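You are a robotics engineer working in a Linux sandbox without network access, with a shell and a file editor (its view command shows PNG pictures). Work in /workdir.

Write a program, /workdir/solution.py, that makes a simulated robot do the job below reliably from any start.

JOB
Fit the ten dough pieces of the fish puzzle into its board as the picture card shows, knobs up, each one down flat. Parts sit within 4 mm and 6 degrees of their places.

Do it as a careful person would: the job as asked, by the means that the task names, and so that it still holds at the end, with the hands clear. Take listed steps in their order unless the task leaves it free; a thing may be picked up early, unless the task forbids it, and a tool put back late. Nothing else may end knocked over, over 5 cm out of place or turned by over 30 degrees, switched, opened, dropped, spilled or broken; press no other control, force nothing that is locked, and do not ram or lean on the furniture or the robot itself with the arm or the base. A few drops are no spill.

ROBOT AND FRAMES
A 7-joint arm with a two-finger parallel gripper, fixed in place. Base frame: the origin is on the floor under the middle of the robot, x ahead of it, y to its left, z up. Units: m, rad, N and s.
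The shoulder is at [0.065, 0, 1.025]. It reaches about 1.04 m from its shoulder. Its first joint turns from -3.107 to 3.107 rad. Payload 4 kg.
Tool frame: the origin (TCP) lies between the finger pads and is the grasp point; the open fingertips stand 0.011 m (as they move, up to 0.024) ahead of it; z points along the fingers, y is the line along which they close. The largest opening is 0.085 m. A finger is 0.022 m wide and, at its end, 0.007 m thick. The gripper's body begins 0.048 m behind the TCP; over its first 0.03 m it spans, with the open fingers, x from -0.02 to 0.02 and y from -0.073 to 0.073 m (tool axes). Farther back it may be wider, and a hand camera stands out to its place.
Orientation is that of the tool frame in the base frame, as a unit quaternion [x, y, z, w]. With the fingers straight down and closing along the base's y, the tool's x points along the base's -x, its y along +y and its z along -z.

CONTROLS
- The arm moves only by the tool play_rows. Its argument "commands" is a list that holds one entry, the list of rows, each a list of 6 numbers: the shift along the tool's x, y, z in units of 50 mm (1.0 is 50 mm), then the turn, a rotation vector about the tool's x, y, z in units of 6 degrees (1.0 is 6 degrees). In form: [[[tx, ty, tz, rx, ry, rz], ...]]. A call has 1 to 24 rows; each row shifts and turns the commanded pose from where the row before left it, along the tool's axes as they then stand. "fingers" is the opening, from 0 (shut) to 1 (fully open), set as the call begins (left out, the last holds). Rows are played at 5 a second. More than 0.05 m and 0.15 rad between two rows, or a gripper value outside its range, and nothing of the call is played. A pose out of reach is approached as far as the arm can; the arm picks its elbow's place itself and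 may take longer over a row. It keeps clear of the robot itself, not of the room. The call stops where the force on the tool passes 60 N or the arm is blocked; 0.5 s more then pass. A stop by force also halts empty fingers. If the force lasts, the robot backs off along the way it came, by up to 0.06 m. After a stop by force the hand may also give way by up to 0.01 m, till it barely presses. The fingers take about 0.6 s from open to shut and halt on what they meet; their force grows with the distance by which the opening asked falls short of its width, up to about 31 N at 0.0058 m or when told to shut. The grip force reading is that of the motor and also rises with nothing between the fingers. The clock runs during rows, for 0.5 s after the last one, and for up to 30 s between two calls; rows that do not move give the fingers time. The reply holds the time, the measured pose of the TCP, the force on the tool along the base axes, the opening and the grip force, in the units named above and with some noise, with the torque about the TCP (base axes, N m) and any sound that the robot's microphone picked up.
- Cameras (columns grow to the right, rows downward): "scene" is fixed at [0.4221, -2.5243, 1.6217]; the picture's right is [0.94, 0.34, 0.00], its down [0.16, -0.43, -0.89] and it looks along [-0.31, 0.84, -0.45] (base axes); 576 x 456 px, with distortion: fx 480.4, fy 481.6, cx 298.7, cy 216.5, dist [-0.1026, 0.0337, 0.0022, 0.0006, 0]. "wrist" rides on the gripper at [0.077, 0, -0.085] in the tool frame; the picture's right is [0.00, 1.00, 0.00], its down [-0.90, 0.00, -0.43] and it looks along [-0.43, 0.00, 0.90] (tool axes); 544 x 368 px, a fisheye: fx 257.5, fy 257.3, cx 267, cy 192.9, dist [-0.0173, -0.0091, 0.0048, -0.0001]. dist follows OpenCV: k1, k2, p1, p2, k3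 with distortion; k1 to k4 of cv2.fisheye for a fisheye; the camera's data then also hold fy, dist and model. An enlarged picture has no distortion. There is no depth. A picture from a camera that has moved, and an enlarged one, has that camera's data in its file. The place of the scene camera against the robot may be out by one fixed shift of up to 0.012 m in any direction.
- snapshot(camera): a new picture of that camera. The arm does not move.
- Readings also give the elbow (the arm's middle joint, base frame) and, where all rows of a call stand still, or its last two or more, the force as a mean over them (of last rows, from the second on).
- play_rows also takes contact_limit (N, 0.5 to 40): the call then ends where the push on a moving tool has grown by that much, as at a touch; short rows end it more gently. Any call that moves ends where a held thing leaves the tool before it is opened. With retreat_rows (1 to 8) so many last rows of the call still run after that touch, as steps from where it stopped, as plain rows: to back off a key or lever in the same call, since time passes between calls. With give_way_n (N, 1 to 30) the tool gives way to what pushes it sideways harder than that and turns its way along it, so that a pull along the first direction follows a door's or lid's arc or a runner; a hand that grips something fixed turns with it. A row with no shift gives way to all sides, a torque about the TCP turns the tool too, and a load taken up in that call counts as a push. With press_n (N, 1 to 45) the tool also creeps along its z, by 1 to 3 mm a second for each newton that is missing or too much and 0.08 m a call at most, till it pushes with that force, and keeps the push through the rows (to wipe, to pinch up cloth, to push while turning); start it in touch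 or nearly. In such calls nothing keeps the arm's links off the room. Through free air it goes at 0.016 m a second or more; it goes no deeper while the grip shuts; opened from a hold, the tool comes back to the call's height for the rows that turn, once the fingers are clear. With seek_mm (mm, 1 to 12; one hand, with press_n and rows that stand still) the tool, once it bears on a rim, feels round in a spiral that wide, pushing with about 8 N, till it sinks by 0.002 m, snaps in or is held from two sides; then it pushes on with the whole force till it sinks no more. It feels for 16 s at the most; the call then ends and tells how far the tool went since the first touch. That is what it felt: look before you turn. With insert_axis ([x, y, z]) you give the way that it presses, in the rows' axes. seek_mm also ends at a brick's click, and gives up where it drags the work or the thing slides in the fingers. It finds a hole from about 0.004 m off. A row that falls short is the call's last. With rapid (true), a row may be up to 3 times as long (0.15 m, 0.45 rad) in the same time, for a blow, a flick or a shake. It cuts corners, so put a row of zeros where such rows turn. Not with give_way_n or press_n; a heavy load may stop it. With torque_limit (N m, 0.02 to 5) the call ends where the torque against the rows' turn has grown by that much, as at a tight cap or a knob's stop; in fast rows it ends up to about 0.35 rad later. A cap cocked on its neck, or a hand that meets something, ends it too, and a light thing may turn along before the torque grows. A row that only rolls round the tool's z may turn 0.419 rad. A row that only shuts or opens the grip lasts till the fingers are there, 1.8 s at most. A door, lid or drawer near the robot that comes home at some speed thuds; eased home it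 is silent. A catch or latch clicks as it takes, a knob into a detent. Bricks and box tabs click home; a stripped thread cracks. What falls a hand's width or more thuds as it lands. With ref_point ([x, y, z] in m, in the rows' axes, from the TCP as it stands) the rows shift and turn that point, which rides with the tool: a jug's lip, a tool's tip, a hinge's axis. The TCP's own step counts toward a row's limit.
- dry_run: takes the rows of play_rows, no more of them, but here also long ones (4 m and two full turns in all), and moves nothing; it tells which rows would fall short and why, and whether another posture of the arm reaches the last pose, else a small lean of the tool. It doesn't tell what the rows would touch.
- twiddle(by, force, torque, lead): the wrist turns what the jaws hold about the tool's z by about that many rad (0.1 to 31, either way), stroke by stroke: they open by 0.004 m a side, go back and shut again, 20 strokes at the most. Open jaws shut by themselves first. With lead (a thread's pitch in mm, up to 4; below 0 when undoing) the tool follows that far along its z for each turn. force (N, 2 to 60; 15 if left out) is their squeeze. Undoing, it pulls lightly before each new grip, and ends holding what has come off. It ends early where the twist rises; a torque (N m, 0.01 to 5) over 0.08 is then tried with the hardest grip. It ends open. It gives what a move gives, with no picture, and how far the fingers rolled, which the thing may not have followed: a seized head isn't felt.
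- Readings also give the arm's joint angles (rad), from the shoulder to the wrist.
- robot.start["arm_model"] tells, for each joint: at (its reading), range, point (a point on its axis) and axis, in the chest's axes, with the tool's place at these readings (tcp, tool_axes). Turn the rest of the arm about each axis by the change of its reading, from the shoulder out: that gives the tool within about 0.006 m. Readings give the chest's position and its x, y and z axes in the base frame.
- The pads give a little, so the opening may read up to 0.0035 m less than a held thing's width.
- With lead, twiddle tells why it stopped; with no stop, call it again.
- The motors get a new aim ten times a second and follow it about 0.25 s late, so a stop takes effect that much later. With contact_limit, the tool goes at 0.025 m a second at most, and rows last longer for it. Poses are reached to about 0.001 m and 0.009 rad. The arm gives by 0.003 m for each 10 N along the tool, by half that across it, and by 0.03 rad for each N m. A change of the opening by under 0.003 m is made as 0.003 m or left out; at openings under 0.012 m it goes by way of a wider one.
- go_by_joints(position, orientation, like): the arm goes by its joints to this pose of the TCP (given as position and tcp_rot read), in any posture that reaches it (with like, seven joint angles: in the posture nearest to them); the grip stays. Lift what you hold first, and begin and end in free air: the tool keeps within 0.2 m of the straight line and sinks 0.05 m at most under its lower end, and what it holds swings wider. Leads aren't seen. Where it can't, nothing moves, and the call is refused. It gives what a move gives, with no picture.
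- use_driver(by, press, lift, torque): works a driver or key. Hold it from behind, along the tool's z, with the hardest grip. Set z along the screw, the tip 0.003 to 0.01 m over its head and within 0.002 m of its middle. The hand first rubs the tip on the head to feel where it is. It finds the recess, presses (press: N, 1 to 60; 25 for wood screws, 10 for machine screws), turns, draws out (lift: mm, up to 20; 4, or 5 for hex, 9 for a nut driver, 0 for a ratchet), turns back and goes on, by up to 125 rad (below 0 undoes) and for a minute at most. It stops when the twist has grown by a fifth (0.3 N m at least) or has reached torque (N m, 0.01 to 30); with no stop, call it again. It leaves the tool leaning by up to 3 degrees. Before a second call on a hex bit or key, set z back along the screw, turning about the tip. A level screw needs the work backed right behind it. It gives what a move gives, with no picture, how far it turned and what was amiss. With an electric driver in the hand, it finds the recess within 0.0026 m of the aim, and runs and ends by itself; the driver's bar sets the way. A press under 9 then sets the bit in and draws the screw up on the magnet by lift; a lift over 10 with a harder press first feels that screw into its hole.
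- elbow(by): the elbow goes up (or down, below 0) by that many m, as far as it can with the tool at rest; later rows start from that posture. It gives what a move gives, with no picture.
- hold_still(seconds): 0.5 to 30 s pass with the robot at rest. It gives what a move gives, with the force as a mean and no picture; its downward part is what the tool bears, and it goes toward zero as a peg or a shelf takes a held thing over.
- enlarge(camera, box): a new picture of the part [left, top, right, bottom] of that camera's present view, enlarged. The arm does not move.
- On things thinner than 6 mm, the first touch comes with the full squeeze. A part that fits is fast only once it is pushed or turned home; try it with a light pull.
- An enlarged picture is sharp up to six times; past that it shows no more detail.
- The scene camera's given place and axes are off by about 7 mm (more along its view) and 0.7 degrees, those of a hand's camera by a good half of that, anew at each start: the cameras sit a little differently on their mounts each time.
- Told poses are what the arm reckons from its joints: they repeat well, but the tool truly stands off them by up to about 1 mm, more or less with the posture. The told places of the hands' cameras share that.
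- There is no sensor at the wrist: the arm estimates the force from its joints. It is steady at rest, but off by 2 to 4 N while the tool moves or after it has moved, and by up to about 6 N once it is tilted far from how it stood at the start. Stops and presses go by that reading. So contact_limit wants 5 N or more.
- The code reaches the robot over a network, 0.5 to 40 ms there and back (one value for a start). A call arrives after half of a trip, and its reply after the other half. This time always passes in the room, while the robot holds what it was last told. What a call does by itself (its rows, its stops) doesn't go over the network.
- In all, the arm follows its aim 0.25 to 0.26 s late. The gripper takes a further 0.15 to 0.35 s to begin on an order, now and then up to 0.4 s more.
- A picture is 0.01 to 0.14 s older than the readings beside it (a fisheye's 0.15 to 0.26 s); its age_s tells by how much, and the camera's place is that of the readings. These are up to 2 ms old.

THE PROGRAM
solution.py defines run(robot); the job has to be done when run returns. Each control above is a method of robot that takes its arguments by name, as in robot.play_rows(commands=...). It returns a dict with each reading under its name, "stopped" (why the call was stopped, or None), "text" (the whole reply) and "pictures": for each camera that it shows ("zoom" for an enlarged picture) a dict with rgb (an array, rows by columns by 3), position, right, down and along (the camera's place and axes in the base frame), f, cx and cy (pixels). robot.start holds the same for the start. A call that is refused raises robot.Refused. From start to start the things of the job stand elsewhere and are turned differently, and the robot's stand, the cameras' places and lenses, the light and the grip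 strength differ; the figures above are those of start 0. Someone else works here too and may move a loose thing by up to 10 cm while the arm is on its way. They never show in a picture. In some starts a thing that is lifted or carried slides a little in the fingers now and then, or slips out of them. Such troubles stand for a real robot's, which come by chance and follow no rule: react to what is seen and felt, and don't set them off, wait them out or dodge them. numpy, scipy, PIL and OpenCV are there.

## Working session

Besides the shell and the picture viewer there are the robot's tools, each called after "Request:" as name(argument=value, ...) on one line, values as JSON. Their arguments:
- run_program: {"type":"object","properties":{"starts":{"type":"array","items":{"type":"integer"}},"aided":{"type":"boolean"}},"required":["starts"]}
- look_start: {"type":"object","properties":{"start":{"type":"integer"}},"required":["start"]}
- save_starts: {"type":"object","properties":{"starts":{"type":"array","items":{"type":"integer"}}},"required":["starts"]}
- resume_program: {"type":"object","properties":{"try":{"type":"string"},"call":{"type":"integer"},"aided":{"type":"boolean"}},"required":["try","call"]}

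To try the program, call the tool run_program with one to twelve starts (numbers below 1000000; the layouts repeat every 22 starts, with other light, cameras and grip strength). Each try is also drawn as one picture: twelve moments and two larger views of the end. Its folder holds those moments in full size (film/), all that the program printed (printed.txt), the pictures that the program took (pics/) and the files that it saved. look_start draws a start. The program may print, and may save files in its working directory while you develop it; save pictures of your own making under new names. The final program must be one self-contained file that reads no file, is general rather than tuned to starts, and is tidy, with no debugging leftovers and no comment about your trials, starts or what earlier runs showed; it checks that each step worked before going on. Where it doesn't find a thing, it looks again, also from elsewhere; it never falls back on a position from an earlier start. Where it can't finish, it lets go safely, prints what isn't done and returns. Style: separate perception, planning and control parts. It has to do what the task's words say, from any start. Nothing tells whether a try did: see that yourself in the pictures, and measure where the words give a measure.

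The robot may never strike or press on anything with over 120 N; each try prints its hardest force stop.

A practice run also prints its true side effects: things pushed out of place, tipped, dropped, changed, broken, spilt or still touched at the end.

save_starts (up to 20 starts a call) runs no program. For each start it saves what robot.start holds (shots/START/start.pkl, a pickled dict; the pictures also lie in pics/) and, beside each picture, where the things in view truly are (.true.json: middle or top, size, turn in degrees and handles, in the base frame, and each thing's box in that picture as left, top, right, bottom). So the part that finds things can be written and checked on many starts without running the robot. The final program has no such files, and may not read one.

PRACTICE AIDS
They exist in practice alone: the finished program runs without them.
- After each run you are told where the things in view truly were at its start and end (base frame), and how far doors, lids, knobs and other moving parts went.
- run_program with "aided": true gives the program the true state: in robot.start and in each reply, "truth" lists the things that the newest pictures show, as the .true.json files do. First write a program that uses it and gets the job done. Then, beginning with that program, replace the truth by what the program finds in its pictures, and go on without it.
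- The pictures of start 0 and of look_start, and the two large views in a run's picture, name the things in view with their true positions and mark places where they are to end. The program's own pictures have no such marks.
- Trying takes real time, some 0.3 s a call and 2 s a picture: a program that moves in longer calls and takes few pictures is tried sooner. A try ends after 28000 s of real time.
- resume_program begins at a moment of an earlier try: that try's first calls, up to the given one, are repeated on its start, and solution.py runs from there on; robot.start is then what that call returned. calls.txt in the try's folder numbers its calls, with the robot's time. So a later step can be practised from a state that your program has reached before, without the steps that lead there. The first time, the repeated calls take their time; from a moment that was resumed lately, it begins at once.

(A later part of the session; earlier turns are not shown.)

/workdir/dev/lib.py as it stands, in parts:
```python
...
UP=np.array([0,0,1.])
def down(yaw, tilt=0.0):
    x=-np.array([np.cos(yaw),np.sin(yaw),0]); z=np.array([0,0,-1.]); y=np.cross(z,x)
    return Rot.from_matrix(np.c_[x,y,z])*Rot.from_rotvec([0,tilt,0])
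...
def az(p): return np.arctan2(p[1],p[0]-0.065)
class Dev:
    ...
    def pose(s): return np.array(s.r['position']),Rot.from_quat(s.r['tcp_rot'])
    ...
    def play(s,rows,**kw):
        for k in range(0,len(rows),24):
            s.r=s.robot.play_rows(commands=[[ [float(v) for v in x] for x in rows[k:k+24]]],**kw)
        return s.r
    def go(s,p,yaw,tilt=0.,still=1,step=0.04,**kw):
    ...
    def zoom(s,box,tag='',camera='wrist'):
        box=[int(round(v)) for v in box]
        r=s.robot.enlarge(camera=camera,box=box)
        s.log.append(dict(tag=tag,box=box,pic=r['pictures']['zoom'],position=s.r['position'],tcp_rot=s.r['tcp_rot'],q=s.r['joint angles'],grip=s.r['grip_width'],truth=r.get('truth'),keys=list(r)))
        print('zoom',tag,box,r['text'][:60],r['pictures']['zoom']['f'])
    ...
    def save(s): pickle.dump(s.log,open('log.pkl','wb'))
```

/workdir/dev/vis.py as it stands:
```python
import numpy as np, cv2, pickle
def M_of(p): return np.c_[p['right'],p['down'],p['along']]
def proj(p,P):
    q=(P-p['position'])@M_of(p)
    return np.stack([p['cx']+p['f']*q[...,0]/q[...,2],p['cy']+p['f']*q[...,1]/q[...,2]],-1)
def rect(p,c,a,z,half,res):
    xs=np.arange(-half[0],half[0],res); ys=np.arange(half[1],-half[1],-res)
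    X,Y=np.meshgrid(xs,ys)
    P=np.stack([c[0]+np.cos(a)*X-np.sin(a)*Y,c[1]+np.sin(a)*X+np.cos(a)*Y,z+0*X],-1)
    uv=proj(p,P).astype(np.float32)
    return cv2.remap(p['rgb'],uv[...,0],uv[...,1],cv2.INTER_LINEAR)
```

View /workdir/pics/m.png

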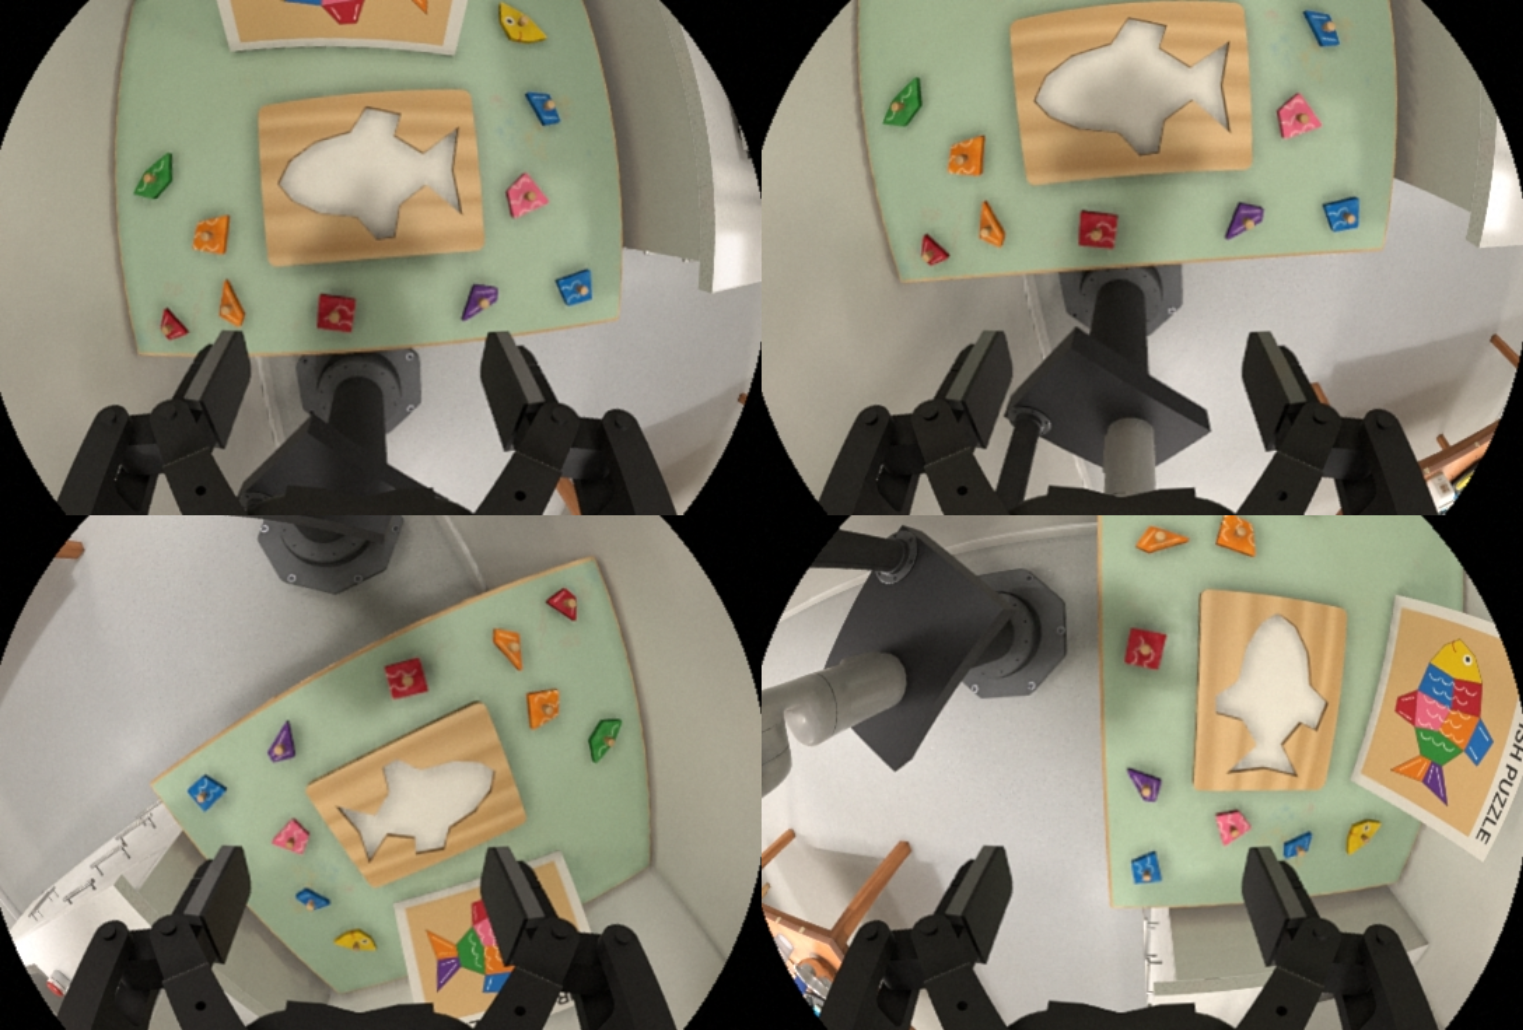

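```bash
cd /workdir; python3 -c "
import pickle,cv2,numpy as np
from scipy.spatial.transform import Rotation as Rot
np.set_printoptions(precision=2,suppress=True,linewidth=170)
R=pickle.load(open('runs/006_start2/rec.pkl','rb'))
p=np.array([0.529,0.396,0.817]); Q=Rot.from_quat(R[0][3]); last=None
A=np.arctan2(.396,.529-.065)-np.pi
x=-np.array([np.cos(A),np.sin(A),0]); z=np.array([0,0,-1.]); Q=Rot.from_matrix(np.c_[x,np.cross(z,x),z])
for i,r in enumerate(R):
    p=p+Q.apply(np.array(r[1][:3])*0.05); Q=Q*Rot.from_rotvec(np.radians(np.array(r[1][3:])*6))
    m=np.array(r[2]); Rm=Rot.from_quat(r[3])
    if last is None or np.linalg.norm(m-last[0])>0.00035 or (Rm*last[1].inv()).magnitude()>0.003:
        print(i,r[0],'cmd',p*1e3,'got',m*1e3,'err',(m-p)*1e3,'rot',np.degrees((Rm*Q.inv()).as_rotvec()))
        last=(m,Rm)
"
```

```text
0 z cmd [529.  396.  816.7] got [529.2 395.8 818.1] err [ 0.2 -0.2  1.4] rot [ 0.19 -0.18 -0.24]
1 z cmd [529.  396.  816.4] got [529.  395.7 817. ] err [ 0.  -0.3  0.6] rot [ 0.04 -0.11 -0.24]
4 z cmd [529.  396.  815.5] got [528.9 395.7 815.8] err [-0.1 -0.3  0.3] rot [ 0.04 -0.11 -0.24]
8 z cmd [529.  396.  814.3] got [529.2 395.8 814.8] err [ 0.2 -0.2  0.5] rot [ 0.04 -0.11 -0.24]
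11 z cmd [529.  396.  813.4] got [529.  395.9 813.7] err [ 0.  -0.1  0.3] rot [ 0.04 -0.11 -0.24]
14 z cmd [529.  396.  812.5] got [529.2 395.8 812.8] err [ 0.2 -0.2  0.3] rot [ 0.04 -0.11 -0.24]
18 z cmd [529.  396.  811.3] got [529.  395.7 811.6] err [ 0.  -0.3  0.3] rot [ 0.04 -0.11 -0.24]
21 z cmd [529.  396.  810.4] got [529.9 396.1 810.9] err [0.9 0.1 0.5] rot [ 0.04 -0.11 -0.24]
24 z cmd [529.  396.  809.5] got [529.7 395.9 809.7] err [ 0.7 -0.1  0.2] rot [ 0.04 -0.11 -0.24]
28 z cmd [529.  396.  808.3] got [529.9 396.1 808.9] err [0.9 0.1 0.6] rot [ 0.04 -0.11 -0.24]
31 z cmd [529.  396.  807.4] got [530.  396.1 807.8] err [1.  0.1 0.4] rot [ 0.04 -0.11 -0.24]
34 z cmd [529.  396.  806.5] got [530.  396.  806.9] err [1.  0.  0.4] rot [ 0.04 -0.11 -0.24]
38 z cmd [529.  396.  805.3] got [530.  396.1 805.9] err [1.  0.1 0.6] rot [ 0.04 -0.11 -0.24]
42 -z cmd [529.  396.  805.9] got [529.2 396.6 806.5] err [0.2 0.6 0.6] rot [ 0.04 -0.11 -0.24]
44 -z cmd [529.  396.  806.5] got [529.3 396.5 807.7] err [0.3 0.5 1.2] rot [ 0.19 -0.18 -0.24]
47 -z cmd [529.  396.  807.4] got [529.3 396.4 808.4] err [0.3 0.4 1. ] rot [ 0.19 -0.18 -0.24]
51 -z cmd [529.  396.  808.6] got [529.1 396.7 809.5] err [0.1 0.7 0.9] rot [ 0.19 -0.18 -0.24]
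54 -z cmd [529.  396.  809.5] got [529.4 396.4 810.6] err [0.4 0.4 1.1] rot [ 0.19 -0.18 -0.24]
58 -z cmd [529.  396.  810.7] got [529.3 396.6 811.5] err [0.3 0.6 0.8] rot [ 0.19 -0.18 -0.24]
62 x cmd [529.46 396.39 811.  ] got [530.  396.7 811.4] err [0.54 0.31 0.4 ] rot [ 0.19 -0.18 -0.24]
67 x cmd [530.22 397.04 811.  ] got [530.5 397.1 811.5] err [0.28 0.06 0.5 ] rot [ 0.04 -0.11 -0.24]
68 x cmd [530.37 397.17 811.  ] got [530.7 397.1 812. ] err [ 0.33 -0.07  1.  ] rot [ 0.19 -0.18 -0.24]
71 x cmd [530.83 397.56 811.  ] got [531.6 397.3 811.8] err [ 0.77 -0.26  0.8 ] rot [ 0.19 -0.18 -0.24]
76 x cmd [531.59 398.21 811.  ] got [532.4 398.6 811.5] err [0.81 0.39 0.5 ] rot [ 0.04 -0.11 -0.24]
82 x cmd [532.5  398.99 811.  ] got [533.4 398.8 811.8] err [ 0.9  -0.19  0.8 ] rot [ 0.04 -0.11 -0.24]
87 x cmd [533.26 399.64 811.  ] got [533.7 400.1 811.7] err [0.44 0.46 0.7 ] rot [ 0.04 -0.11 -0.13]
88 x cmd [533.41 399.77 811.  ] got [533.8 400.2 811.9] err [0.39 0.43 0.9 ] rot [ 0.19 -0.18 -0.24]
93 -x cmd [532.96 399.38 811.  ] got [533.6 399.3 811.6] err [ 0.64 -0.08  0.6 ] rot [ 0.19 -0.18 -0.24]
97 -x cmd [532.35 398.86 811.  ] got [532.6 399.2 811.7] err [0.25 0.34 0.7 ] rot [ 0.19 -0.18 -0.24]
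102 -x cmd [531.59 398.21 811.  ] got [532. 398. 812.] err [ 0.41 -0.21  1.  ] rot [ 0.19 -0.18 -0.24]
108 -x cmd [530.67 397.43 811.  ] got [530.9 397.6 811.7] err [0.23 0.17 0.7 ] rot [ 0.19 -0.18 -0.24]
111 y cmd [530.78 396.99 811.  ] got [531.1 396.5 811.8] err [ 0.32 -0.49  0.8 ] rot [ 0.19 -0.18 -0.24]
117 y cmd [531.56 396.08 811.  ] got [532.5 395.9 811.5] err [ 0.94 -0.18  0.5 ] rot [ 0.19 -0.18 -0.24]
122 y cmd [532.21 395.32 811.  ] got [532.7 394.9 811.8] err [ 0.49 -0.42  0.8 ] rot [ 0.19 -0.18 -0.24]
128 y cmd [532.99 394.41 811.  ] got [534.  394.2 811.7] err [ 1.01 -0.21  0.7 ] rot [ 0.08 -0.22 -0.24]
133 y cmd [533.64 393.65 811.  ] got [534.3 393.4 811.7] err [ 0.66 -0.25  0.7 ] rot [ 0.08 -0.22 -0.24]
139 y cmd [534.42 392.73 811.  ] got [534.6 392.5 811.9] err [ 0.18 -0.23  0.9 ] rot [ 0.08 -0.22 -0.24]
142 -y cmd [534.03 393.19 811.  ] got [534.2 393.4 811.6] err [0.17 0.21 0.6 ] rot [ 0.19 -0.18 -0.24]
147 -y cmd [533.38 393.95 811.  ] got [534.1 394.6 811.7] err [0.72 0.65 0.7 ] rot [ 0.19 -0.18 -0.13]
152 -y cmd [532.73 394.71 811.  ] got [532.7 395.1 811.5] err [-0.03  0.39  0.5 ] rot [ 0.19 -0.18 -0.24]
158 -y cmd [531.95 395.62 811.  ] got [532.4 396.2 811.7] err [0.45 0.58 0.7 ] rot [ 0.19 -0.18 -0.13]
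167 r cmd [531.82 395.78 811.  ] got [532.4 396.1 811.7] err [0.58 0.32 0.7 ] rot [ 0.15 -0.07 -0.23]
175 r cmd [531.82 395.78 811.  ] got [532.4 396.2 811.8] err [0.58 0.42 0.8 ] rot [ 0.19 -0.18 -0.26]
183 r cmd [531.82 395.78 811.  ] got [532.4 396.1 811.8] err [0.58 0.32 0.8 ] rot [ 0.15 -0.07 -0.36]
198 -r cmd [531.82 395.78 811.  ] got [532.4 396.2 811.8] err [0.58 0.42 0.8 ] rot [ 0.18 -0.18  0.04]
206 -r cmd [531.82 395.78 811.  ] got [532.4 396.2 811.8] err [0.58 0.42 0.8 ] rot [ 0.19 -0.18  0.18]
210 big cmd [535.66 398.98 821.  ] got [536.5 398.7 821.9] err [ 0.84 -0.28  0.9 ] rot [ 0.18 -0.18 -0.27]
211 back cmd [531.72 395.9  811.  ] got [531.9 396.1 811.8] err [0.18 0.2  0.8 ] rot [ 0.19 -0.18 -0.26]
212 big cmd [536.49 394.4  821.  ] got [536.9 393.9 822.3] err [ 0.41 -0.5   1.3 ] rot [ 0.07 -0.22  0.1 ]
213 back cmd [531.77 396.05 811.  ] got [532.  395.8 811.9] err [ 0.23 -0.25  0.9 ] rot [ 0.29 -0.14 -0.26]
214 big cmd [533.09 391.23 821.  ] got [533.5 390.8 821.7] err [ 0.41 -0.43  0.7 ] rot [ 0.15 -0.07 -0.05]
215 back cmd [531.92 396.09 811.  ] got [532.3 395.9 811.5] err [ 0.38 -0.19  0.5 ] rot [ 0.29 -0.14 -0.11]
216 big cmd [528.58 392.37 821.  ] got [528.7 392.8 822. ] err [0.12 0.43 1.  ] rot [ 0.29 -0.14 -0.16]
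217 back cmd [532.04 395.98 811.  ] got [532.2 396.  811.6] err [0.16 0.02 0.6 ] rot [ 0.15 -0.07 -0.15]
218 big cmd [527.1  396.79 821.  ] got [527.4 396.2 822. ] err [ 0.3  -0.59  1.  ] rot [ 0.29 -0.14 -0.16]
219 back cmd [532.01 395.83 811.  ] got [532.2 395.4 811.7] err [ 0.19 -0.43  0.7 ] rot [ 0.33 -0.25 -0.11]
220 big cmd [530.02 400.41 821.  ] got [530.7 400.1 822. ] err [ 0.68 -0.31  1.  ] rot [ 0.29 -0.14 -0.16]
221 back cmd [531.86 395.77 811.  ] got [531.8 395.3 811.5] err [-0.06 -0.47  0.5 ] rot [ 0.4  -0.1  -0.36]
222 big cmd [534.65 399.92 821.  ] got [535.4 400.3 822. ] err [0.75 0.38 1.  ] rot [ 0.33 -0.25 -0.01]
223 back cmd [531.74 395.86 811.  ] got [532.3 395.5 811.9] err [ 0.56 -0.36  0.9 ] rot [ 0.29 -0.14 -0.11]
224 big cmd [536.73 395.75 821.  ] got [537.1 395.2 821.8] err [ 0.37 -0.55  0.8 ] rot [ 0.29 -0.14 -0.05]
225 back cmd [531.74 396.01 811.  ] got [532.2 396.1 812. ] err [0.46 0.09 1.  ] rot [ 0.4  -0.1  -0.15]
```

```bash
cd /workdir; cat > dev/e5.py <<'EOF'
def run(robot):
    np.set_printoptions(precision=2,suppress=True,linewidth=170)
    D=Dev(robot)
    rng=np.random.default_rng(0)
    c=np.array([0.5,0.35,0.85]); A=az(c)
    D.go(c+0.1*UP,A-2.3); D.go(c,A-2.3,still=3)
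    def show(tag,p,R):
        m,Rm=D.pose(); print(tag,'t',D.r['t'],'err',R.inv().apply(m-p)*1e3,'rot',np.degrees((R.inv()*Rm).as_rotvec()),D.r['joint angles'],D.r['stopped'])
    for i in range(14):
        p=c+rng.uniform(-.002,.002,3); R=down(A-2.3+rng.uniform(-.02,.02))
        try:
            D.r=robot.go_by_joints(position=p.tolist(),orientation=R.as_quat().tolist(),like=D.r['joint angles'])
        except robot.Refused as e: print('refused',e); continue
        if i==0: print(D.r['text'])
        show('gbj',p,R)
        D.play([[0]*6]*2); show('  still',p,R)
        if i%2:
            for k in range(1,5):
                D.play([[0,0,0.06,0,0,0],[0]*6]); show('  down',p-0.003*k*UP,R)
    p,R=D.pose()
    for i in range(6):
        D.play([[0,0,0.06,0,0,0]]*2,contact_limit=6); p=p-0.006*UP; show('cl',p,R)
    for i in range(3):
        D.play([[0,0,0,0,0,0]]*2,press_n=3); show('press',p,R)
EOF
cat dev/lib.py dev/e5.py > solution.py
```

```text
(no output)
```

Request:
run_program(starts=[0], aided=true)

```text
start 0: the program ran to its end; ended at 62 s after 67 calls; force stops 0; side effects: none; picture: runs/007_start0/film.png
truly, at the start (base frame, m): puzzle board middle [0.47, 0.436, 0.738], turned -43.0 degrees; puzzle piece middle [0.701, 0.204, 0.747], turned -49.0 degrees; puzzle piece middle [0.408, 0.248, 0.747], turned -160.0 degrees; puzzle piece middle [0.459, 0.137, 0.747], turned 34.0 degrees; puzzle piece middle [0.308, 0.74, 0.747], turned 21.0 degrees; puzzle piece middle [0.532, 0.074, 0.747], turned -75.0 degrees; puzzle piece middle [0.222, 0.676, 0.747], turned 166.0 degrees; puzzle piece middle [0.56, 0.203, 0.747], turned 51.0 degrees; puzzle piece middle [0.212, 0.435, 0.747], turned 80.0 degrees; puzzle piece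 middle [0.629, 0.29, 0.747], turned -131.0 degrees; puzzle piece middle [0.089, 0.548, 0.747], turned 162.0 degrees
truly, at the end (base frame, m): puzzle board middle [0.47, 0.436, 0.738], turned -43.0 degrees; puzzle piece middle [0.701, 0.204, 0.747], turned -49.0 degrees; puzzle piece middle [0.408, 0.248, 0.747], turned -160.0 degrees; puzzle piece middle [0.459, 0.137, 0.747], turned 34.0 degrees; puzzle piece middle [0.308, 0.74, 0.747], turned 21.0 degrees; puzzle piece middle [0.532, 0.074, 0.747], turned -75.0 degrees; puzzle piece middle [0.222, 0.676, 0.747], turned 166.0 degrees; puzzle piece middle [0.56, 0.203, 0.747], turned 51.0 degrees; puzzle piece middle [0.212, 0.435, 0.747], turned 80.0 degrees; puzzle piece middle [0.629, 0.29, 0.747], turned -131.0 degrees; puzzle piece middle [0.089, 0.548, 0.747], turned 162.0 degrees; picture card middle [0.612, 0.7, 0.858], turned -44.0 degrees
 -0.08 -0.09] [0.853, 0.792, 0.333, 1.354, -0.272, 1.042, 1.051] None
  still t 43.3 err [ 0.15  0.33 -0.19] rot [ 0.08 -0.08 -0.09] [0.853, 0.792, 0.333, 1.354, -0.272, 1.042, 1.051] None
  down t 44.2 err [0.15 0.23 0.01] rot [ 0.08 -0.08 -0.09] [0.852, 0.796, 0.332, 1.358, -0.272, 1.035, 1.051] None
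  down t 45.1 err [0.05 0.13 0.11] rot [ 0.08 -0.08 -0.09] [0.852, 0.799, 0.33, 1.36, -0.274, 1.028, 1.052] None
  down t 46.0 err [-0.06  0.04  0.11] rot [ 0.08 -0.08 -0.09] [0.85, 0.803, 0.328, 1.363, -0.274, 1.021, 1.052] None
  down t 46.9 err [-0.06  0.04  0.01] rot [ 0.08 -0.08 -0.09] [0.864, 0.81, 0.351, 1.367, -0.297, 1.018, 1.068] None
gbj t 47.7 err [-0.33  0.08  0.25] rot [0.   0.   0.09] [0.867, 0.787, 0.358, 1.361, -0.291, 1.042, 1.049] None
  still t 48.6 err [-0.42  0.19  0.45] rot [0.   0.   0.09] [0.867, 0.789, 0.358, 1.361, -0.29, 1.044, 1.049] None
gbj t 49.3 err [0.57 0.06 0.14] rot [ 0.    0.   -0.28] [0.859, 0.792, 0.356, 1.358, -0.291, 1.042, 1.054] None
  still t 50.2 err [0.18 0.28 0.14] rot [ 0.    0.   -0.11] [0.859, 0.792, 0.356, 1.358, -0.29, 1.042, 1.054] None
  down t 51.1 err [0.38 0.27 0.14] rot [ 0.    0.   -0.11] [0.857, 0.796, 0.354, 1.36, -0.291, 1.035, 1.056] None
  down t 52.0 err [ 0.07 -0.01  0.14] rot [ 0.    0.   -0.11] [0.857, 0.799, 0.353, 1.365, -0.291, 1.028, 1.056] None
  down t 52.9 err [ 0.16 -0.02  0.34] rot [ 0.    0.   -0.11] [0.855, 0.805, 0.351, 1.367, -0.293, 1.021, 1.058] None
  down t 53.8 err [ 0.13 -0.52  0.14] rot [ 0.    0.   -0.11] [0.857, 0.806, 0.349, 1.372, -0.293, 1.014, 1.058] None
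cl t 54.7 err [0.13 0.39 0.2 ] rot [0. 0. 0.] [0.853, 0.815, 0.346, 1.375, -0.297, 1.0, 1.059] None
cl t 55.6 err [-0.07  0.41  0.2 ] rot [0. 0. 0.] [0.852, 0.824, 0.34, 1.381, -0.298, 0.988, 1.061] None
cl t 56.5 err [0.14 0.69 0.1 ] rot [0. 0. 0.] [0.85, 0.831, 0.337, 1.386, -0.3, 0.974, 1.063] None
cl t 57.4 err [0.12 0.29 0.1 ] rot [0. 0. 0.] [0.848, 0.84, 0.333, 1.391, -0.302, 0.962, 1.063] None
cl t 58.3 err [ 0.1  -0.01  0.2 ] rot [0. 0. 0.] [0.846, 0.848, 0.33, 1.396, -0.304, 0.948, 1.065] None
cl t 59.2 err [-0.09  0.11  0.  ] rot [0. 0. 0.] [0.845, 0.857, 0.326, 1.4, -0.305, 0.934, 1.066] None
press t 60.1 err [ 0.1  -0.01  2.3 ] rot [0. 0. 0.] [0.845, 0.86, 0.325, 1.401, -0.305, 0.93, 1.066] None
press t 61.0 err [0.11 0.09 3.4 ] rot [0. 0. 0.] [0.845, 0.862, 0.325, 1.401, -0.307, 0.929, 1.066] None
press t 61.9 err [0.32 0.38 5.8 ] rot [0. 0. 0.] [0.843, 0.866, 0.323, 1.401, -0.307, 0.923, 1.068] None
```

```bash
cd /workdir; cat runs/007_start0/printed.txt | cut -c1-150 | head -100
```

```text
go [0.5  0.35 0.95] -93 err [ 0.3 -1.  -0.8] [ 0.  0. -0.] q [0.867, 0.686, 0.384, 1.216, -0.253, 1.286, 1.03] None
go [0.5  0.35 0.85] -93 err [-0.4  0.   0.1] [-0.   -0.    0.01] q [0.871, 0.791, 0.368, 1.36, -0.3, 1.045, 1.061] None
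t: 6.1
position: [0.5004, 0.3488, 0.8475]
tcp_rot: [0.732, 0.681, -0.001, 0.001]
force: [-2.0, 1.1, 0.0]
torque: [-0.12, -0.26, -0.02]
grip_width: 0.0851
grip_force: 0.1
joint angles: [0.869, 0.796, 0.37, 1.361, -0.304, 1.04, 1.052]
elbow: [0.259, 0.2268, 1.3178]
chest position: [-0.0001, -0.0001, 1.0247]
chest axes: [[1.0, 0.0, 0.0], [0.0, 1.0, 0.0], [0.0, 0.0, 1.0]]
gbj t 6.1 err [-0.29 -0.13  0.66] rot [-0.01 -0.16  0.07] [0.869, 0.796, 0.37, 1.361, -0.304, 1.04, 1.052] None
  still t 7.0 err [-0.1  -0.24  0.26] rot [0.   0.   0.07] [0.869, 0.794, 0.37, 1.363, -0.304, 1.04, 1.052] None
gbj t 7.8 err [ 0.85  0.01 -0.27] rot [ 0.    0.   -0.17] [0.867, 0.796, 0.363, 1.347, -0.295, 1.051, 1.073] None
  still t 8.7 err [ 0.04 -0.25 -0.17] rot [ 0.    0.   -0.17] [0.867, 0.794, 0.363, 1.349, -0.295, 1.051, 1.073] None
  down t 9.6 err [-0.06 -0.15 -0.27] rot [ 0.08 -0.08 -0.17] [0.866, 0.798, 0.361, 1.353, -0.295, 1.044, 1.075] None
  down t 10.5 err [ 0.05 -0.06  0.13] rot [ 0.    0.   -0.17] [0.866, 0.803, 0.36, 1.356, -0.297, 1.037, 1.075] None
  down t 11.4 err [ 0.15 -0.06 -0.17] rot [ 0.08 -0.08 -0.17] [0.864, 0.806, 0.358, 1.356, -0.298, 1.031, 1.075] None
  down t 12.3 err [ 0.25 -0.06 -0.07] rot [ 0.08 -0.08 -0.17] [0.864, 0.812, 0.356, 1.36, -0.298, 1.025, 1.077] None
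gbj t 13.1 err [ 0.25 -0.09 -0.74] rot [-0.16  0.01  0.03] [0.871, 0.792, 0.367, 1.353, -0.297, 1.051, 1.042] None
  still t 13.9 err [ 0.16  0.01 -0.24] rot [0.   0.   0.03] [0.869, 0.792, 0.365, 1.351, -0.297, 1.051, 1.042] None
gbj t 14.7 err [-0.14 -0.12 -0.18] rot [ 0.    0.   -0.14] [0.862, 0.791, 0.361, 1.358, -0.293, 1.047, 1.056] None
  still t 15.6 err [-0.14 -0.02 -0.38] rot [ 0.    0.   -0.14] [0.862, 0.791, 0.361, 1.358, -0.293, 1.047, 1.056] None
  down t 16.5 err [ 0.06 -0.13 -0.18] rot [ 0.    0.   -0.14] [0.86, 0.794, 0.36, 1.36, -0.295, 1.04, 1.058] None
  down t 17.4 err [-0.04 -0.03 -0.08] rot [ 0.    0.   -0.14] [0.86, 0.798, 0.358, 1.363, -0.295, 1.033, 1.058] None
  down t 18.3 err [ 0.07  0.07 -0.08] rot [-0.01 -0.16 -0.14] [0.859, 0.801, 0.356, 1.367, -0.297, 1.026, 1.059] None
  down t 19.2 err [ 0.18  0.16 -0.28] rot [-0.01 -0.16 -0.14] [0.859, 0.805, 0.354, 1.37, -0.297, 1.019, 1.059] None
gbj t 20.0 err [ 0.45  0.22 -0.1 ] rot [ 0.    0.   -0.06] [0.86, 0.796, 0.354, 1.351, -0.29, 1.045, 1.058] None
  still t 20.9 err [0.35 0.33 0.4 ] rot [-0.   -0.16 -0.06] [0.86, 0.796, 0.354, 1.351, -0.29, 1.045, 1.058] None
gbj t 21.6 err [-0.03 -0.61 -0.02] rot [-0.   -0.16 -0.03] [0.862, 0.784, 0.353, 1.368, -0.284, 1.04, 1.063] None
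  still t 22.5 err [ 0.09 -0.32 -0.32] rot [-0.   -0.16 -0.03] [0.862, 0.784, 0.353, 1.367, -0.284, 1.042, 1.063] None
  down t 23.4 err [ 0.5  -0.14  0.08] rot [-0.   -0.16 -0.03] [0.862, 0.789, 0.351, 1.368, -0.286, 1.035, 1.065] None
  down t 24.3 err [0.41 0.17 0.48] rot [-0.   -0.16 -0.03] [0.86, 0.794, 0.347, 1.372, -0.288, 1.028, 1.065] None
  down t 25.2 err [ 0.08 -0.42  0.18] rot [-0.   -0.16 -0.03] [0.86, 0.796, 0.347, 1.377, -0.288, 1.019, 1.066] None
  down t 26.1 err [ 0.29 -0.23  0.28] rot [-0.   -0.16 -0.03] [0.859, 0.801, 0.344, 1.379, -0.29, 1.014, 1.066] None
gbj t 26.9 err [-0.03  0.14 -0.51] rot [-0.   -0.16 -0.08] [0.855, 0.787, 0.342, 1.354, -0.278, 1.047, 1.073] None
  still t 27.8 err [ 0.06 -0.26  0.39] rot [-0.   -0.16 -0.08] [0.855, 0.787, 0.342, 1.354, -0.278, 1.047, 1.073] None
gbj t 28.6 err [0.41 0.14 0.05] rot [-0.   -0.16  0.03] [0.859, 0.792, 0.347, 1.351, -0.283, 1.049, 1.051] None
  still t 29.5 err [ 0.31  0.24 -0.15] rot [-0.   -0.16 -0.14] [0.859, 0.792, 0.347, 1.351, -0.283, 1.049, 1.051] None
  down t 30.4 err [ 0.31  0.24 -0.05] rot [-0.   -0.16 -0.14] [0.857, 0.796, 0.346, 1.353, -0.283, 1.042, 1.052] None
  down t 31.3 err [ 0.22  0.45 -0.25] rot [-0.   -0.16 -0.14] [0.857, 0.799, 0.344, 1.356, -0.284, 1.035, 1.052] None
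  down t 32.2 err [ 0.4  -0.06 -0.05] rot [-0.   -0.16 -0.14] [0.855, 0.803, 0.342, 1.36, -0.284, 1.028, 1.052] None
  down t 33.1 err [0.1  0.05 0.15] rot [-0.   -0.16  0.03] [0.855, 0.806, 0.34, 1.363, -0.286, 1.021, 1.054] None
gbj t 33.9 err [0.33 0.34 0.1 ] rot [-0.   -0.16 -0.32] [0.859, 0.789, 0.342, 1.358, -0.279, 1.042, 1.047] None
  still t 34.8 err [0.33 0.34 0.3 ] rot [-0.   -0.16 -0.32] [0.859, 0.791, 0.342, 1.358, -0.279, 1.042, 1.047] None
gbj t 35.5 err [-0.07 -0.24 -0.06] rot [-0.   -0.16 -0.21] [0.857, 0.789, 0.342, 1.351, -0.278, 1.049, 1.045] None
  still t 36.4 err [-0.08 -0.34  0.24] rot [-0.   -0.16 -0.21] [0.857, 0.789, 0.342, 1.351, -0.278, 1.049, 1.045] None
  down t 37.3 err [ 0.24 -0.06  0.34] rot [-0.   -0.16 -0.21] [0.857, 0.794, 0.34, 1.353, -0.278, 1.042, 1.045] None
  down t 38.2 err [0.38 0.64 0.34] rot [-0.   -0.16 -0.21] [0.855, 0.798, 0.339, 1.354, -0.279, 1.037, 1.047] None
  down t 39.1 err [ 0.03 -0.15  0.14] rot [-0.   -0.16 -0.21] [0.855, 0.801, 0.337, 1.36, -0.279, 1.028, 1.047] None
  down t 40.0 err [0.35 0.14 0.74] rot [-0.   -0.16 -0.21] [0.853, 0.806, 0.335, 1.361, -0.281, 1.023, 1.049] None
gbj t 40.8 err [0.03 0.31 0.18] rot [-0.   -0.16 -0.09] [0.85, 0.789, 0.337, 1.356, -0.274, 1.042, 1.047] None
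  still t 41.7 err [0.32 0.1  0.08] rot [-0.   -0.16 -0.25] [0.852, 0.789, 0.337, 1.356, -0.274, 1.042, 1.047] None
gbj t 42.4 err [ 0.35  0.32 -0.19] rot [ 0.08 -0.08 -0.09] [0.853, 0.792, 0.333, 1.354, -0.272, 1.042, 1.051] None
  still t 43.3 err [ 0.15  0.33 -0.19] rot [ 0.08 -0.08 -0.09] [0.853, 0.792, 0.333, 1.354, -0.272, 1.042, 1.051] None
  down t 44.2 err [0.15 0.23 0.01] rot [ 0.08 -0.08 -0.09] [0.852, 0.796, 0.332, 1.358, -0.272, 1.035, 1.051] None
  down t 45.1 err [0.05 0.13 0.11] rot [ 0.08 -0.08 -0.09] [0.852, 0.799, 0.33, 1.36, -0.274, 1.028, 1.052] None
  down t 46.0 err [-0.06  0.04  0.11] rot [ 0.08 -0.08 -0.09] [0.85, 0.803, 0.328, 1.363, -0.274, 1.021, 1.052] None
  down t 46.9 err [-0.06  0.04  0.01] rot [ 0.08 -0.08 -0.09] [0.864, 0.81, 0.351, 1.367, -0.297, 1.018, 1.068] None
gbj t 47.7 err [-0.33  0.08  0.25] rot [0.   0.   0.09] [0.867, 0.787, 0.358, 1.361, -0.291, 1.042, 1.049] None
  still t 48.6 err [-0.42  0.19  0.45] rot [0.   0.   0.09] [0.867, 0.789, 0.358, 1.361, -0.29, 1.044, 1.049] None
gbj t 49.3 err [0.57 0.06 0.14] rot [ 0.    0.   -0.28] [0.859, 0.792, 0.356, 1.358, -0.291, 1.042, 1.054] None
  still t 50.2 err [0.18 0.28 0.14] rot [ 0.    0.   -0.11] [0.859, 0.792, 0.356, 1.358, -0.29, 1.042, 1.054] None
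  down t 51.1 err [0.38 0.27 0.14] rot [ 0.    0.   -0.11] [0.857, 0.796, 0.354, 1.36, -0.291, 1.035, 1.056] None
  down t 52.0 err [ 0.07 -0.01  0.14] rot [ 0.    0.   -0.11] [0.857, 0.799, 0.353, 1.365, -0.291, 1.028, 1.056] None
  down t 52.9 err [ 0.16 -0.02  0.34] rot [ 0.    0.   -0.11] [0.855, 0.805, 0.351, 1.367, -0.293, 1.021, 1.058] None
  down t 53.8 err [ 0.13 -0.52  0.14] rot [ 0.    0.   -0.11] [0.857, 0.806, 0.349, 1.372, -0.293, 1.014, 1.058] None
cl t 54.7 err [0.13 0.39 0.2 ] rot [0. 0. 0.] [0.853, 0.815, 0.346, 1.375, -0.297, 1.0, 1.059] None
cl t 55.6 err [-0.07  0.41  0.2 ] rot [0. 0. 0.] [0.852, 0.824, 0.34, 1.381, -0.298, 0.988, 1.061] None
cl t 56.5 err [0.14 0.69 0.1 ] rot [0. 0. 0.] [0.85, 0.831, 0.337, 1.386, -0.3, 0.974, 1.063] None
cl t 57.4 err [0.12 0.29 0.1 ] rot [0. 0. 0.] [0.848, 0.84, 0.333, 1.391, -0.302, 0.962, 1.063] None
cl t 58.3 err [ 0.1  -0.01  0.2 ] rot [0. 0. 0.] [0.846, 0.848, 0.33, 1.396, -0.304, 0.948, 1.065] None
cl t 59.2 err [-0.09  0.11  0.  ] rot [0. 0. 0.] [0.845, 0.857, 0.326, 1.4, -0.305, 0.934, 1.066] None
press t 60.1 err [ 0.1  -0.01  2.3 ] rot [0. 0. 0.] [0.845, 0.86, 0.325, 1.401, -0.305, 0.93, 1.066] None
press t 61.0 err [0.11 0.09 3.4 ] rot [0. 0. 0.] [0.845, 0.862, 0.325, 1.401, -0.307, 0.929, 1.066] None
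press t 61.9 err [0.32 0.38 5.8 ] rot [0. 0. 0.] [0.843, 0.866, 0.323, 1.401, -0.307, 0.923, 1.068] None
```

```bash
cd /workdir; cat > dev/room.py <<'EOF'
import sys; sys.path.insert(0,'dev')
from vis import *
np.set_printoptions(precision=3,suppress=True,linewidth=170)
L=pickle.load(open('runs/006_start2/log.pkl','rb'))
def ray(k,u,v):
    p=L[k]['pic']; u=u/1.4-544*(k%2); v=v/1.4-368*(k//2)
    K=np.array([[p['f'],0,p['cx']],[0,p['fy'],p['cy']],[0,0,1]])
    xy=cv2.fisheye.undistortPoints(np.array([[[u,v]]],float),K,p['dist'])[0,0]
    d=M_of(p)@np.r_[xy,1]; return p['position'],d/np.linalg.norm(d)
def pl(k,u,v,z):
    c,d=ray(k,u,v); return c+d*(z-c[2])/d[2]
def tri(o):
    A=np.zeros((3,3));b=np.zeros(3)
    for x in o:
        c,d=ray(*x); P=np.eye(3)-np.outer(d,d); A+=P; b+=P@c
    return np.linalg.solve(A,b)
a=pl(2,594,558,.73); b=pl(2,152,783,.73); c=pl(2,652,866,.73); d=pl(2,336,992,.73)
ex=(b-a)/np.linalg.norm(b-a); ey=np.cross([0,0,1],ex); T=lambda p:np.array([(p-a)@ex,(p-a)@ey,p[2]])
print(a,np.degrees(np.arctan2(ex[1],ex[0])),T(b),T(c),T(d),T(pl(0,138,353,.73)),T(pl(0,620,318,.73)))
print('shoulder',T(np.array([.065,0,1.025])),'board',T(np.array([.529,.396,.73])))
print('counter corner',T(tri([(0,712,292),(1,1481,246),(3,1160,1008)])))
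print('counter edge',T(pl(0,712,200,.9)),T(pl(0,690,80,.9)))
print('cabinet foot',T(pl(0,625,245,0)),T(pl(3,1395,886,0)))
print('wall foot',T(pl(0,262,360,0)),T(pl(0,272,440,0)),T(pl(2,445,520,0)),T(pl(2,482,585,0)))
print('card',T(pl(3,1397,596,.73)),T(pl(3,1351,780,.73)),T(pl(3,1482,861,.987)))
print('corner wall',T(pl(2,655,872,.73)),T(pl(2,712,930,.987)))
EOF
python3 dev/room.py
```

```text
[0.055 0.518 0.73 ] -45.32886212041154 [0.831 0.    0.73 ] [-0.009  0.683  0.73 ] [0.838 0.665 0.73 ] [-0.014 -0.     0.73 ] [0.828 0.003 0.73 ]
shoulder [ 0.376 -0.357  1.025] board [0.42  0.252 0.73 ]
counter corner [0.848 0.085 0.933]
counter edge [0.873 0.204 0.9  ] [0.859 0.372 0.9  ]
cabinet foot [1.445 0.038 0.   ] [1.581 1.581 0.   ]
wall foot [-0.046 -0.305  0.   ] [-0.076 -0.678  0.   ] [-0.025 -0.267  0.   ] [-0.033 -0.003  0.   ]
card [0.224 0.475 0.73 ] [0.56  0.426 0.73 ] [0.571 0.551 0.987]
corner wall [-0.021  0.713  0.73 ] [-0.005  0.646  0.987]
```

View /workdir/shots/12/pics/000_scene.png

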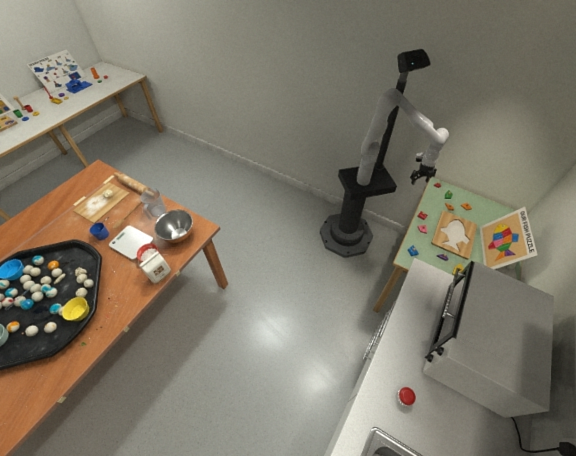

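```bash
cd /workdir; cat > dev/col.py <<'EOF'
import sys; sys.path.insert(0,'dev')
from vis import *
import json
np.set_printoptions(precision=2,suppress=True,linewidth=190)
def fp(p,P):
    q=(P-p['position'])@M_of(p); r=np.hypot(q[:,0],q[:,1]); th=np.arctan2(r,q[:,2]); k=p['dist']
    td=th*(1+k[0]*th**2+k[1]*th**4+k[2]*th**6+k[3]*th**8)
    return np.c_[p['cx']+p['f']*td*q[:,0]/r,p['cy']+p['fy']*td*q[:,1]/r]
rows={}
for s in range(20):
    p=pickle.load(open(f'shots/{s}/start.pkl','rb'))['pictures']['wrist']; im=p['rgb'].astype(float)
    T=json.load(open(f'shots/{s}/pics/000_scene.true.json'))['things']
    b=T[0]; a=np.radians(b['yaw']); R=np.array([[np.cos(a),-np.sin(a)],[np.sin(a),np.cos(a)]])
    def samp(xy,z):
        uv=np.round(fp(p,np.c_[xy,np.full(len(xy),z)])).astype(int); ok=(uv>0).all(1)&(uv[:,0]<544)&(uv[:,1]<300)
        c=im[uv[ok,1],uv[ok,0]]; c=c[c.max(1)>60]
        return np.median(c,0) if len(c)>0.6*len(xy) else None
    g=np.random.default_rng(0)
    tab=samp(np.c_[g.uniform(-.3,.2,400),g.uniform(-.2,-.13,400)]@R.T+b['centre'][:2],.73)
    wood=samp(np.c_[g.uniform(-.14,.14,400),g.uniform(-.11,-.095,400)]@R.T+b['centre'][:2],.747)
    fl=samp(np.c_[g.uniform(-.08,.04,400),g.uniform(-.03,.03,400)]@R.T+b['centre'][:2],.737)
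    print(s,'table',tab,'wood',wood,'floor',fl)
    if tab is None: continue
    def add(n,c):
        if c is not None: w=c/tab*np.array([160,180,140.]); rows.setdefault(n,[]).append(np.r_[cv2.cvtColor(np.float32(w[None,None]),cv2.COLOR_RGB2HSV)[0,0],w/w.sum()])
    add('wood',wood);add('floor',fl)
    if len(T)>=11:
        for i,t in enumerate(T[1:11]):
            an=g.uniform(0,7,100); add(i,samp(np.array(t['centre'][:2])+0.013*np.c_[np.cos(an),np.sin(an)],.743))
for n,v in rows.items():
    v=np.array(v); v[:,0]=(v[:,0]+40)%360-40; print(n,len(v),'p10',np.percentile(v,10,0),'med',np.median(v,0),'p90',np.percentile(v,90,0))
EOF
python3 dev/col.py
```

```text
0 table None wood None floor None
1 table [142. 148. 124.] wood [177. 142.  97.] floor [198. 188. 172.]
2 table [134. 137. 110.] wood [180. 142.  93.] floor [207. 197. 177.]
3 table [158. 174. 143.] wood [187. 148.  96.] floor [217. 209. 189.]
4 table [143. 157. 130.] wood [176. 142.  95.] floor [203. 197. 179.]
5 table [144. 149. 121.] wood [162. 127.  83.] floor [207. 196. 172.]
6 table [164. 174. 139.] wood [218. 171. 113.] floor [245. 231. 204.]
7 table [171. 176. 136.] wood [198. 149.  92.] floor [232. 211. 179.]
8 table None wood None floor None
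9 table [177. 185. 144.] wood [216. 169. 109.] floor [235. 220. 189.]
10 table [156. 172. 143.] wood [188. 150.  98.] floor [217. 210. 191.]
11 table [166. 171. 130.] wood [204.  153.5  94. ] floor [229. 208. 176.]
12 table [170. 183. 147.] wood [205. 160. 101.] floor [236. 225. 201.]
13 table [158. 165. 132.] wood [191. 145.  93.] floor [216. 199. 177.]
14 table [184. 188. 143.] wood [220. 163.  97.] floor [254. 230. 194.]
15 table [149.  166.  145.5] wood [181. 145. 100.] floor [203. 197. 190.]
16 table [190. 206. 169.] wood None floor [246. 249. 230.]
17 table [155.  155.  131.5] wood [202. 151.  99.] floor [230. 212. 191.]
18 table [153. 170. 145.] wood [190. 155. 106.] floor [222. 220. 206.]
19 table [156. 174. 145.] wood [191. 156. 108.] floor [213. 208. 190.]
wood 17 p10 [ 37.36   0.45 187.73   0.42   0.35   0.22] med [ 38.22   0.49 195.25   0.43   0.35   0.22] p90 [ 41.47   0.5  210.18   0.43   0.36   0.23]
floor 18 p10 [ 54.22   0.14 217.42   0.34   0.35   0.3 ] med [ 58.58   0.15 221.49   0.35   0.35   0.3 ] p90 [ 74.86   0.16 241.18   0.35   0.35   0.3 ]
0 5 p10 [ 44.68   0.73 190.08   0.48   0.39   0.07] med [ 47.93   0.81 212.96   0.49   0.42   0.09] p90 [ 50.05   0.87 216.71   0.5    0.43   0.13]
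1 16 p10 [ -1.15   0.62 137.7    0.54   0.18   0.18] med [  2.6    0.68 168.1    0.6    0.22   0.2 ] p90 [  8.64   0.72 175.59   0.63   0.25   0.21]
3 17 p10 [ 27.95   0.77 186.76   0.53   0.32   0.08] med [ 30.34   0.84 194.36   0.58   0.34   0.09] p90 [ 32.45   0.86 205.2    0.59   0.35   0.12]
4 15 p10 [ -7.31   0.46 168.87   0.47   0.23   0.25] med [ -3.06   0.5  202.61   0.49   0.24   0.26] p90 [  5.8    0.54 213.24   0.5    0.27   0.27]
5 15 p10 [101.48   0.54  99.05   0.25   0.48   0.21] med [112.61   0.56 123.93   0.26   0.51   0.22] p90 [116.11   0.59 138.78   0.3    0.53   0.23]
6 8 p10 [180.64   0.22 100.64   0.35   0.25   0.35] med [291.4    0.29 118.44   0.36   0.27   0.37] p90 [306.04   0.35 135.58   0.37   0.29   0.39]
7 15 p10 [ 28.85   0.65 159.77   0.49   0.33   0.11] med [ 29.79   0.75 176.73   0.53   0.33   0.13] p90 [ 34.75   0.8  189.92   0.56   0.35   0.17]
9 14 p10 [ -0.59   0.6  114.82   0.54   0.18   0.18] med [  2.36   0.66 151.78   0.59   0.21   0.2 ] p90 [ 12.24   0.72 159.41   0.63   0.27   0.22]
2 11 p10 [198.55   0.54 101.82   0.14   0.34   0.43] med [203.27   0.58 151.71   0.19   0.35   0.46] p90 [205.19   0.73 174.24   0.2    0.37   0.51]
8 8 p10 [201.07   0.65 123.93   0.12   0.35   0.48] med [202.56   0.7  152.83   0.15   0.36   0.49] p90 [204.75   0.76 160.16   0.17   0.37   0.52]
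```

```bash
cd /workdir; python3 - <<'EOF'
import pickle,numpy as np
P=pickle.load(open('dev/pieces.pkl','rb')); U=pickle.load(open('dev/board.pkl','rb'))
def centroid(V):
    W=np.roll(V,-1,0); c=V[:,0]*W[:,1]-V[:,1]*W[:,0]; return ((V+W)*c[:,None]).sum(0)/3/c.sum()
u=P[1]; a=u['b'][2]; R=np.array([[np.cos(a),-np.sin(a)],[np.sin(a),np.cos(a)]])
k=u['b'][:2]+R@centroid(u['V'])
nom=centroid(np.array([(-62,0),(-14,8),(-22,60),(-72,50)])/1000)
b=U['b']; Rb=np.array([[np.cos(b[2]),-np.sin(b[2])],[np.sin(b[2]),np.cos(b[2])]])
src=f'''
def run(robot):
    np.set_printoptions(precision=2,suppress=True,linewidth=170)
    D=Dev(robot)
    K=np.array({k.tolist()}+[0.73]); ky={a}; T=np.array({(b[:2]+Rb@nom).tolist()}+[0.737]); ty={b[2]}
    ey=np.array([-np.sin(ty),np.cos(ty),0])
    def gbj(p,y,t=0):
        D.r=robot.go_by_joints(position=list(p),orientation=down(y,t).as_quat().tolist(),like=D.r['joint angles']); D.play([[0]*6]*2)
        print('gbj',(D.pose()[0]-p)*1e3)
    def scene():
        sc=robot.start['pictures']['scene']; p,_=D.pose(); q=p+0.12*UP-sc['position']
        u=sc['cx']+sc['f']*(q@sc['right'])/(q@sc['along'])*0.985; v=sc['cy']+sc['f']*(q@sc['down'])/(q@sc['along'])*0.985
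        D.zoom([u-48,v-38,u+48,v+38],'hand','scene')
    y1=ty+np.pi/2-np.pi/2-0.2; y0=y1-(ty-ky)
    D.go(K+0.2*UP,0.0,fingers=0.33,still=2); scene()
    D.go(K+0.2*UP,-np.pi/2,still=2); scene()
    D.go(K+0.07*UP,y0); gbj(K+0.07*UP,y0)
    D.play([[0,0,0.2,0,0,0]]*3+[[0]*6]); D.zoom([190,150,344,304],'open')
    D.play([[0]*6]*6,fingers=0.0); print(D.r['text']); D.zoom([190,150,344,304],'shut')
    D.go(K+0.09*UP,y0,still=2); D.zoom([190,150,344,304],'lift'); print(D.r['grip_width'],D.r['grip_force'])
    D.go(T+0.085*UP,y1,still=2)
    for d in (0,0.002,0.0027,0.0035,0.005):
        p=T+d*ey+(0.04+0.015)*UP
        D.go(p,y1); gbj(p,y1); D.zoom([190,150,344,304],'hover')
        for i in range(5):
            r=D.play([[0,0,0.02,0,0,0]]*3+[[0]*6]*2,contact_limit=6)
            print(d,i,'pos',(D.pose()[0]-p)*1e3,r.get('mean force'),r['force'],r['torque'],r['grip_width'],r['stopped'])
            if r['stopped']: break
        D.zoom([190,150,344,304],'down')
        D.go(p+0.01*UP,y1)
    D.zoom([190,150,344,304],'end')
    D.save()
'''
open('solution.py','w').write(open('dev/lib.py').read()+src)
EOF
```

```text
(no output)
```

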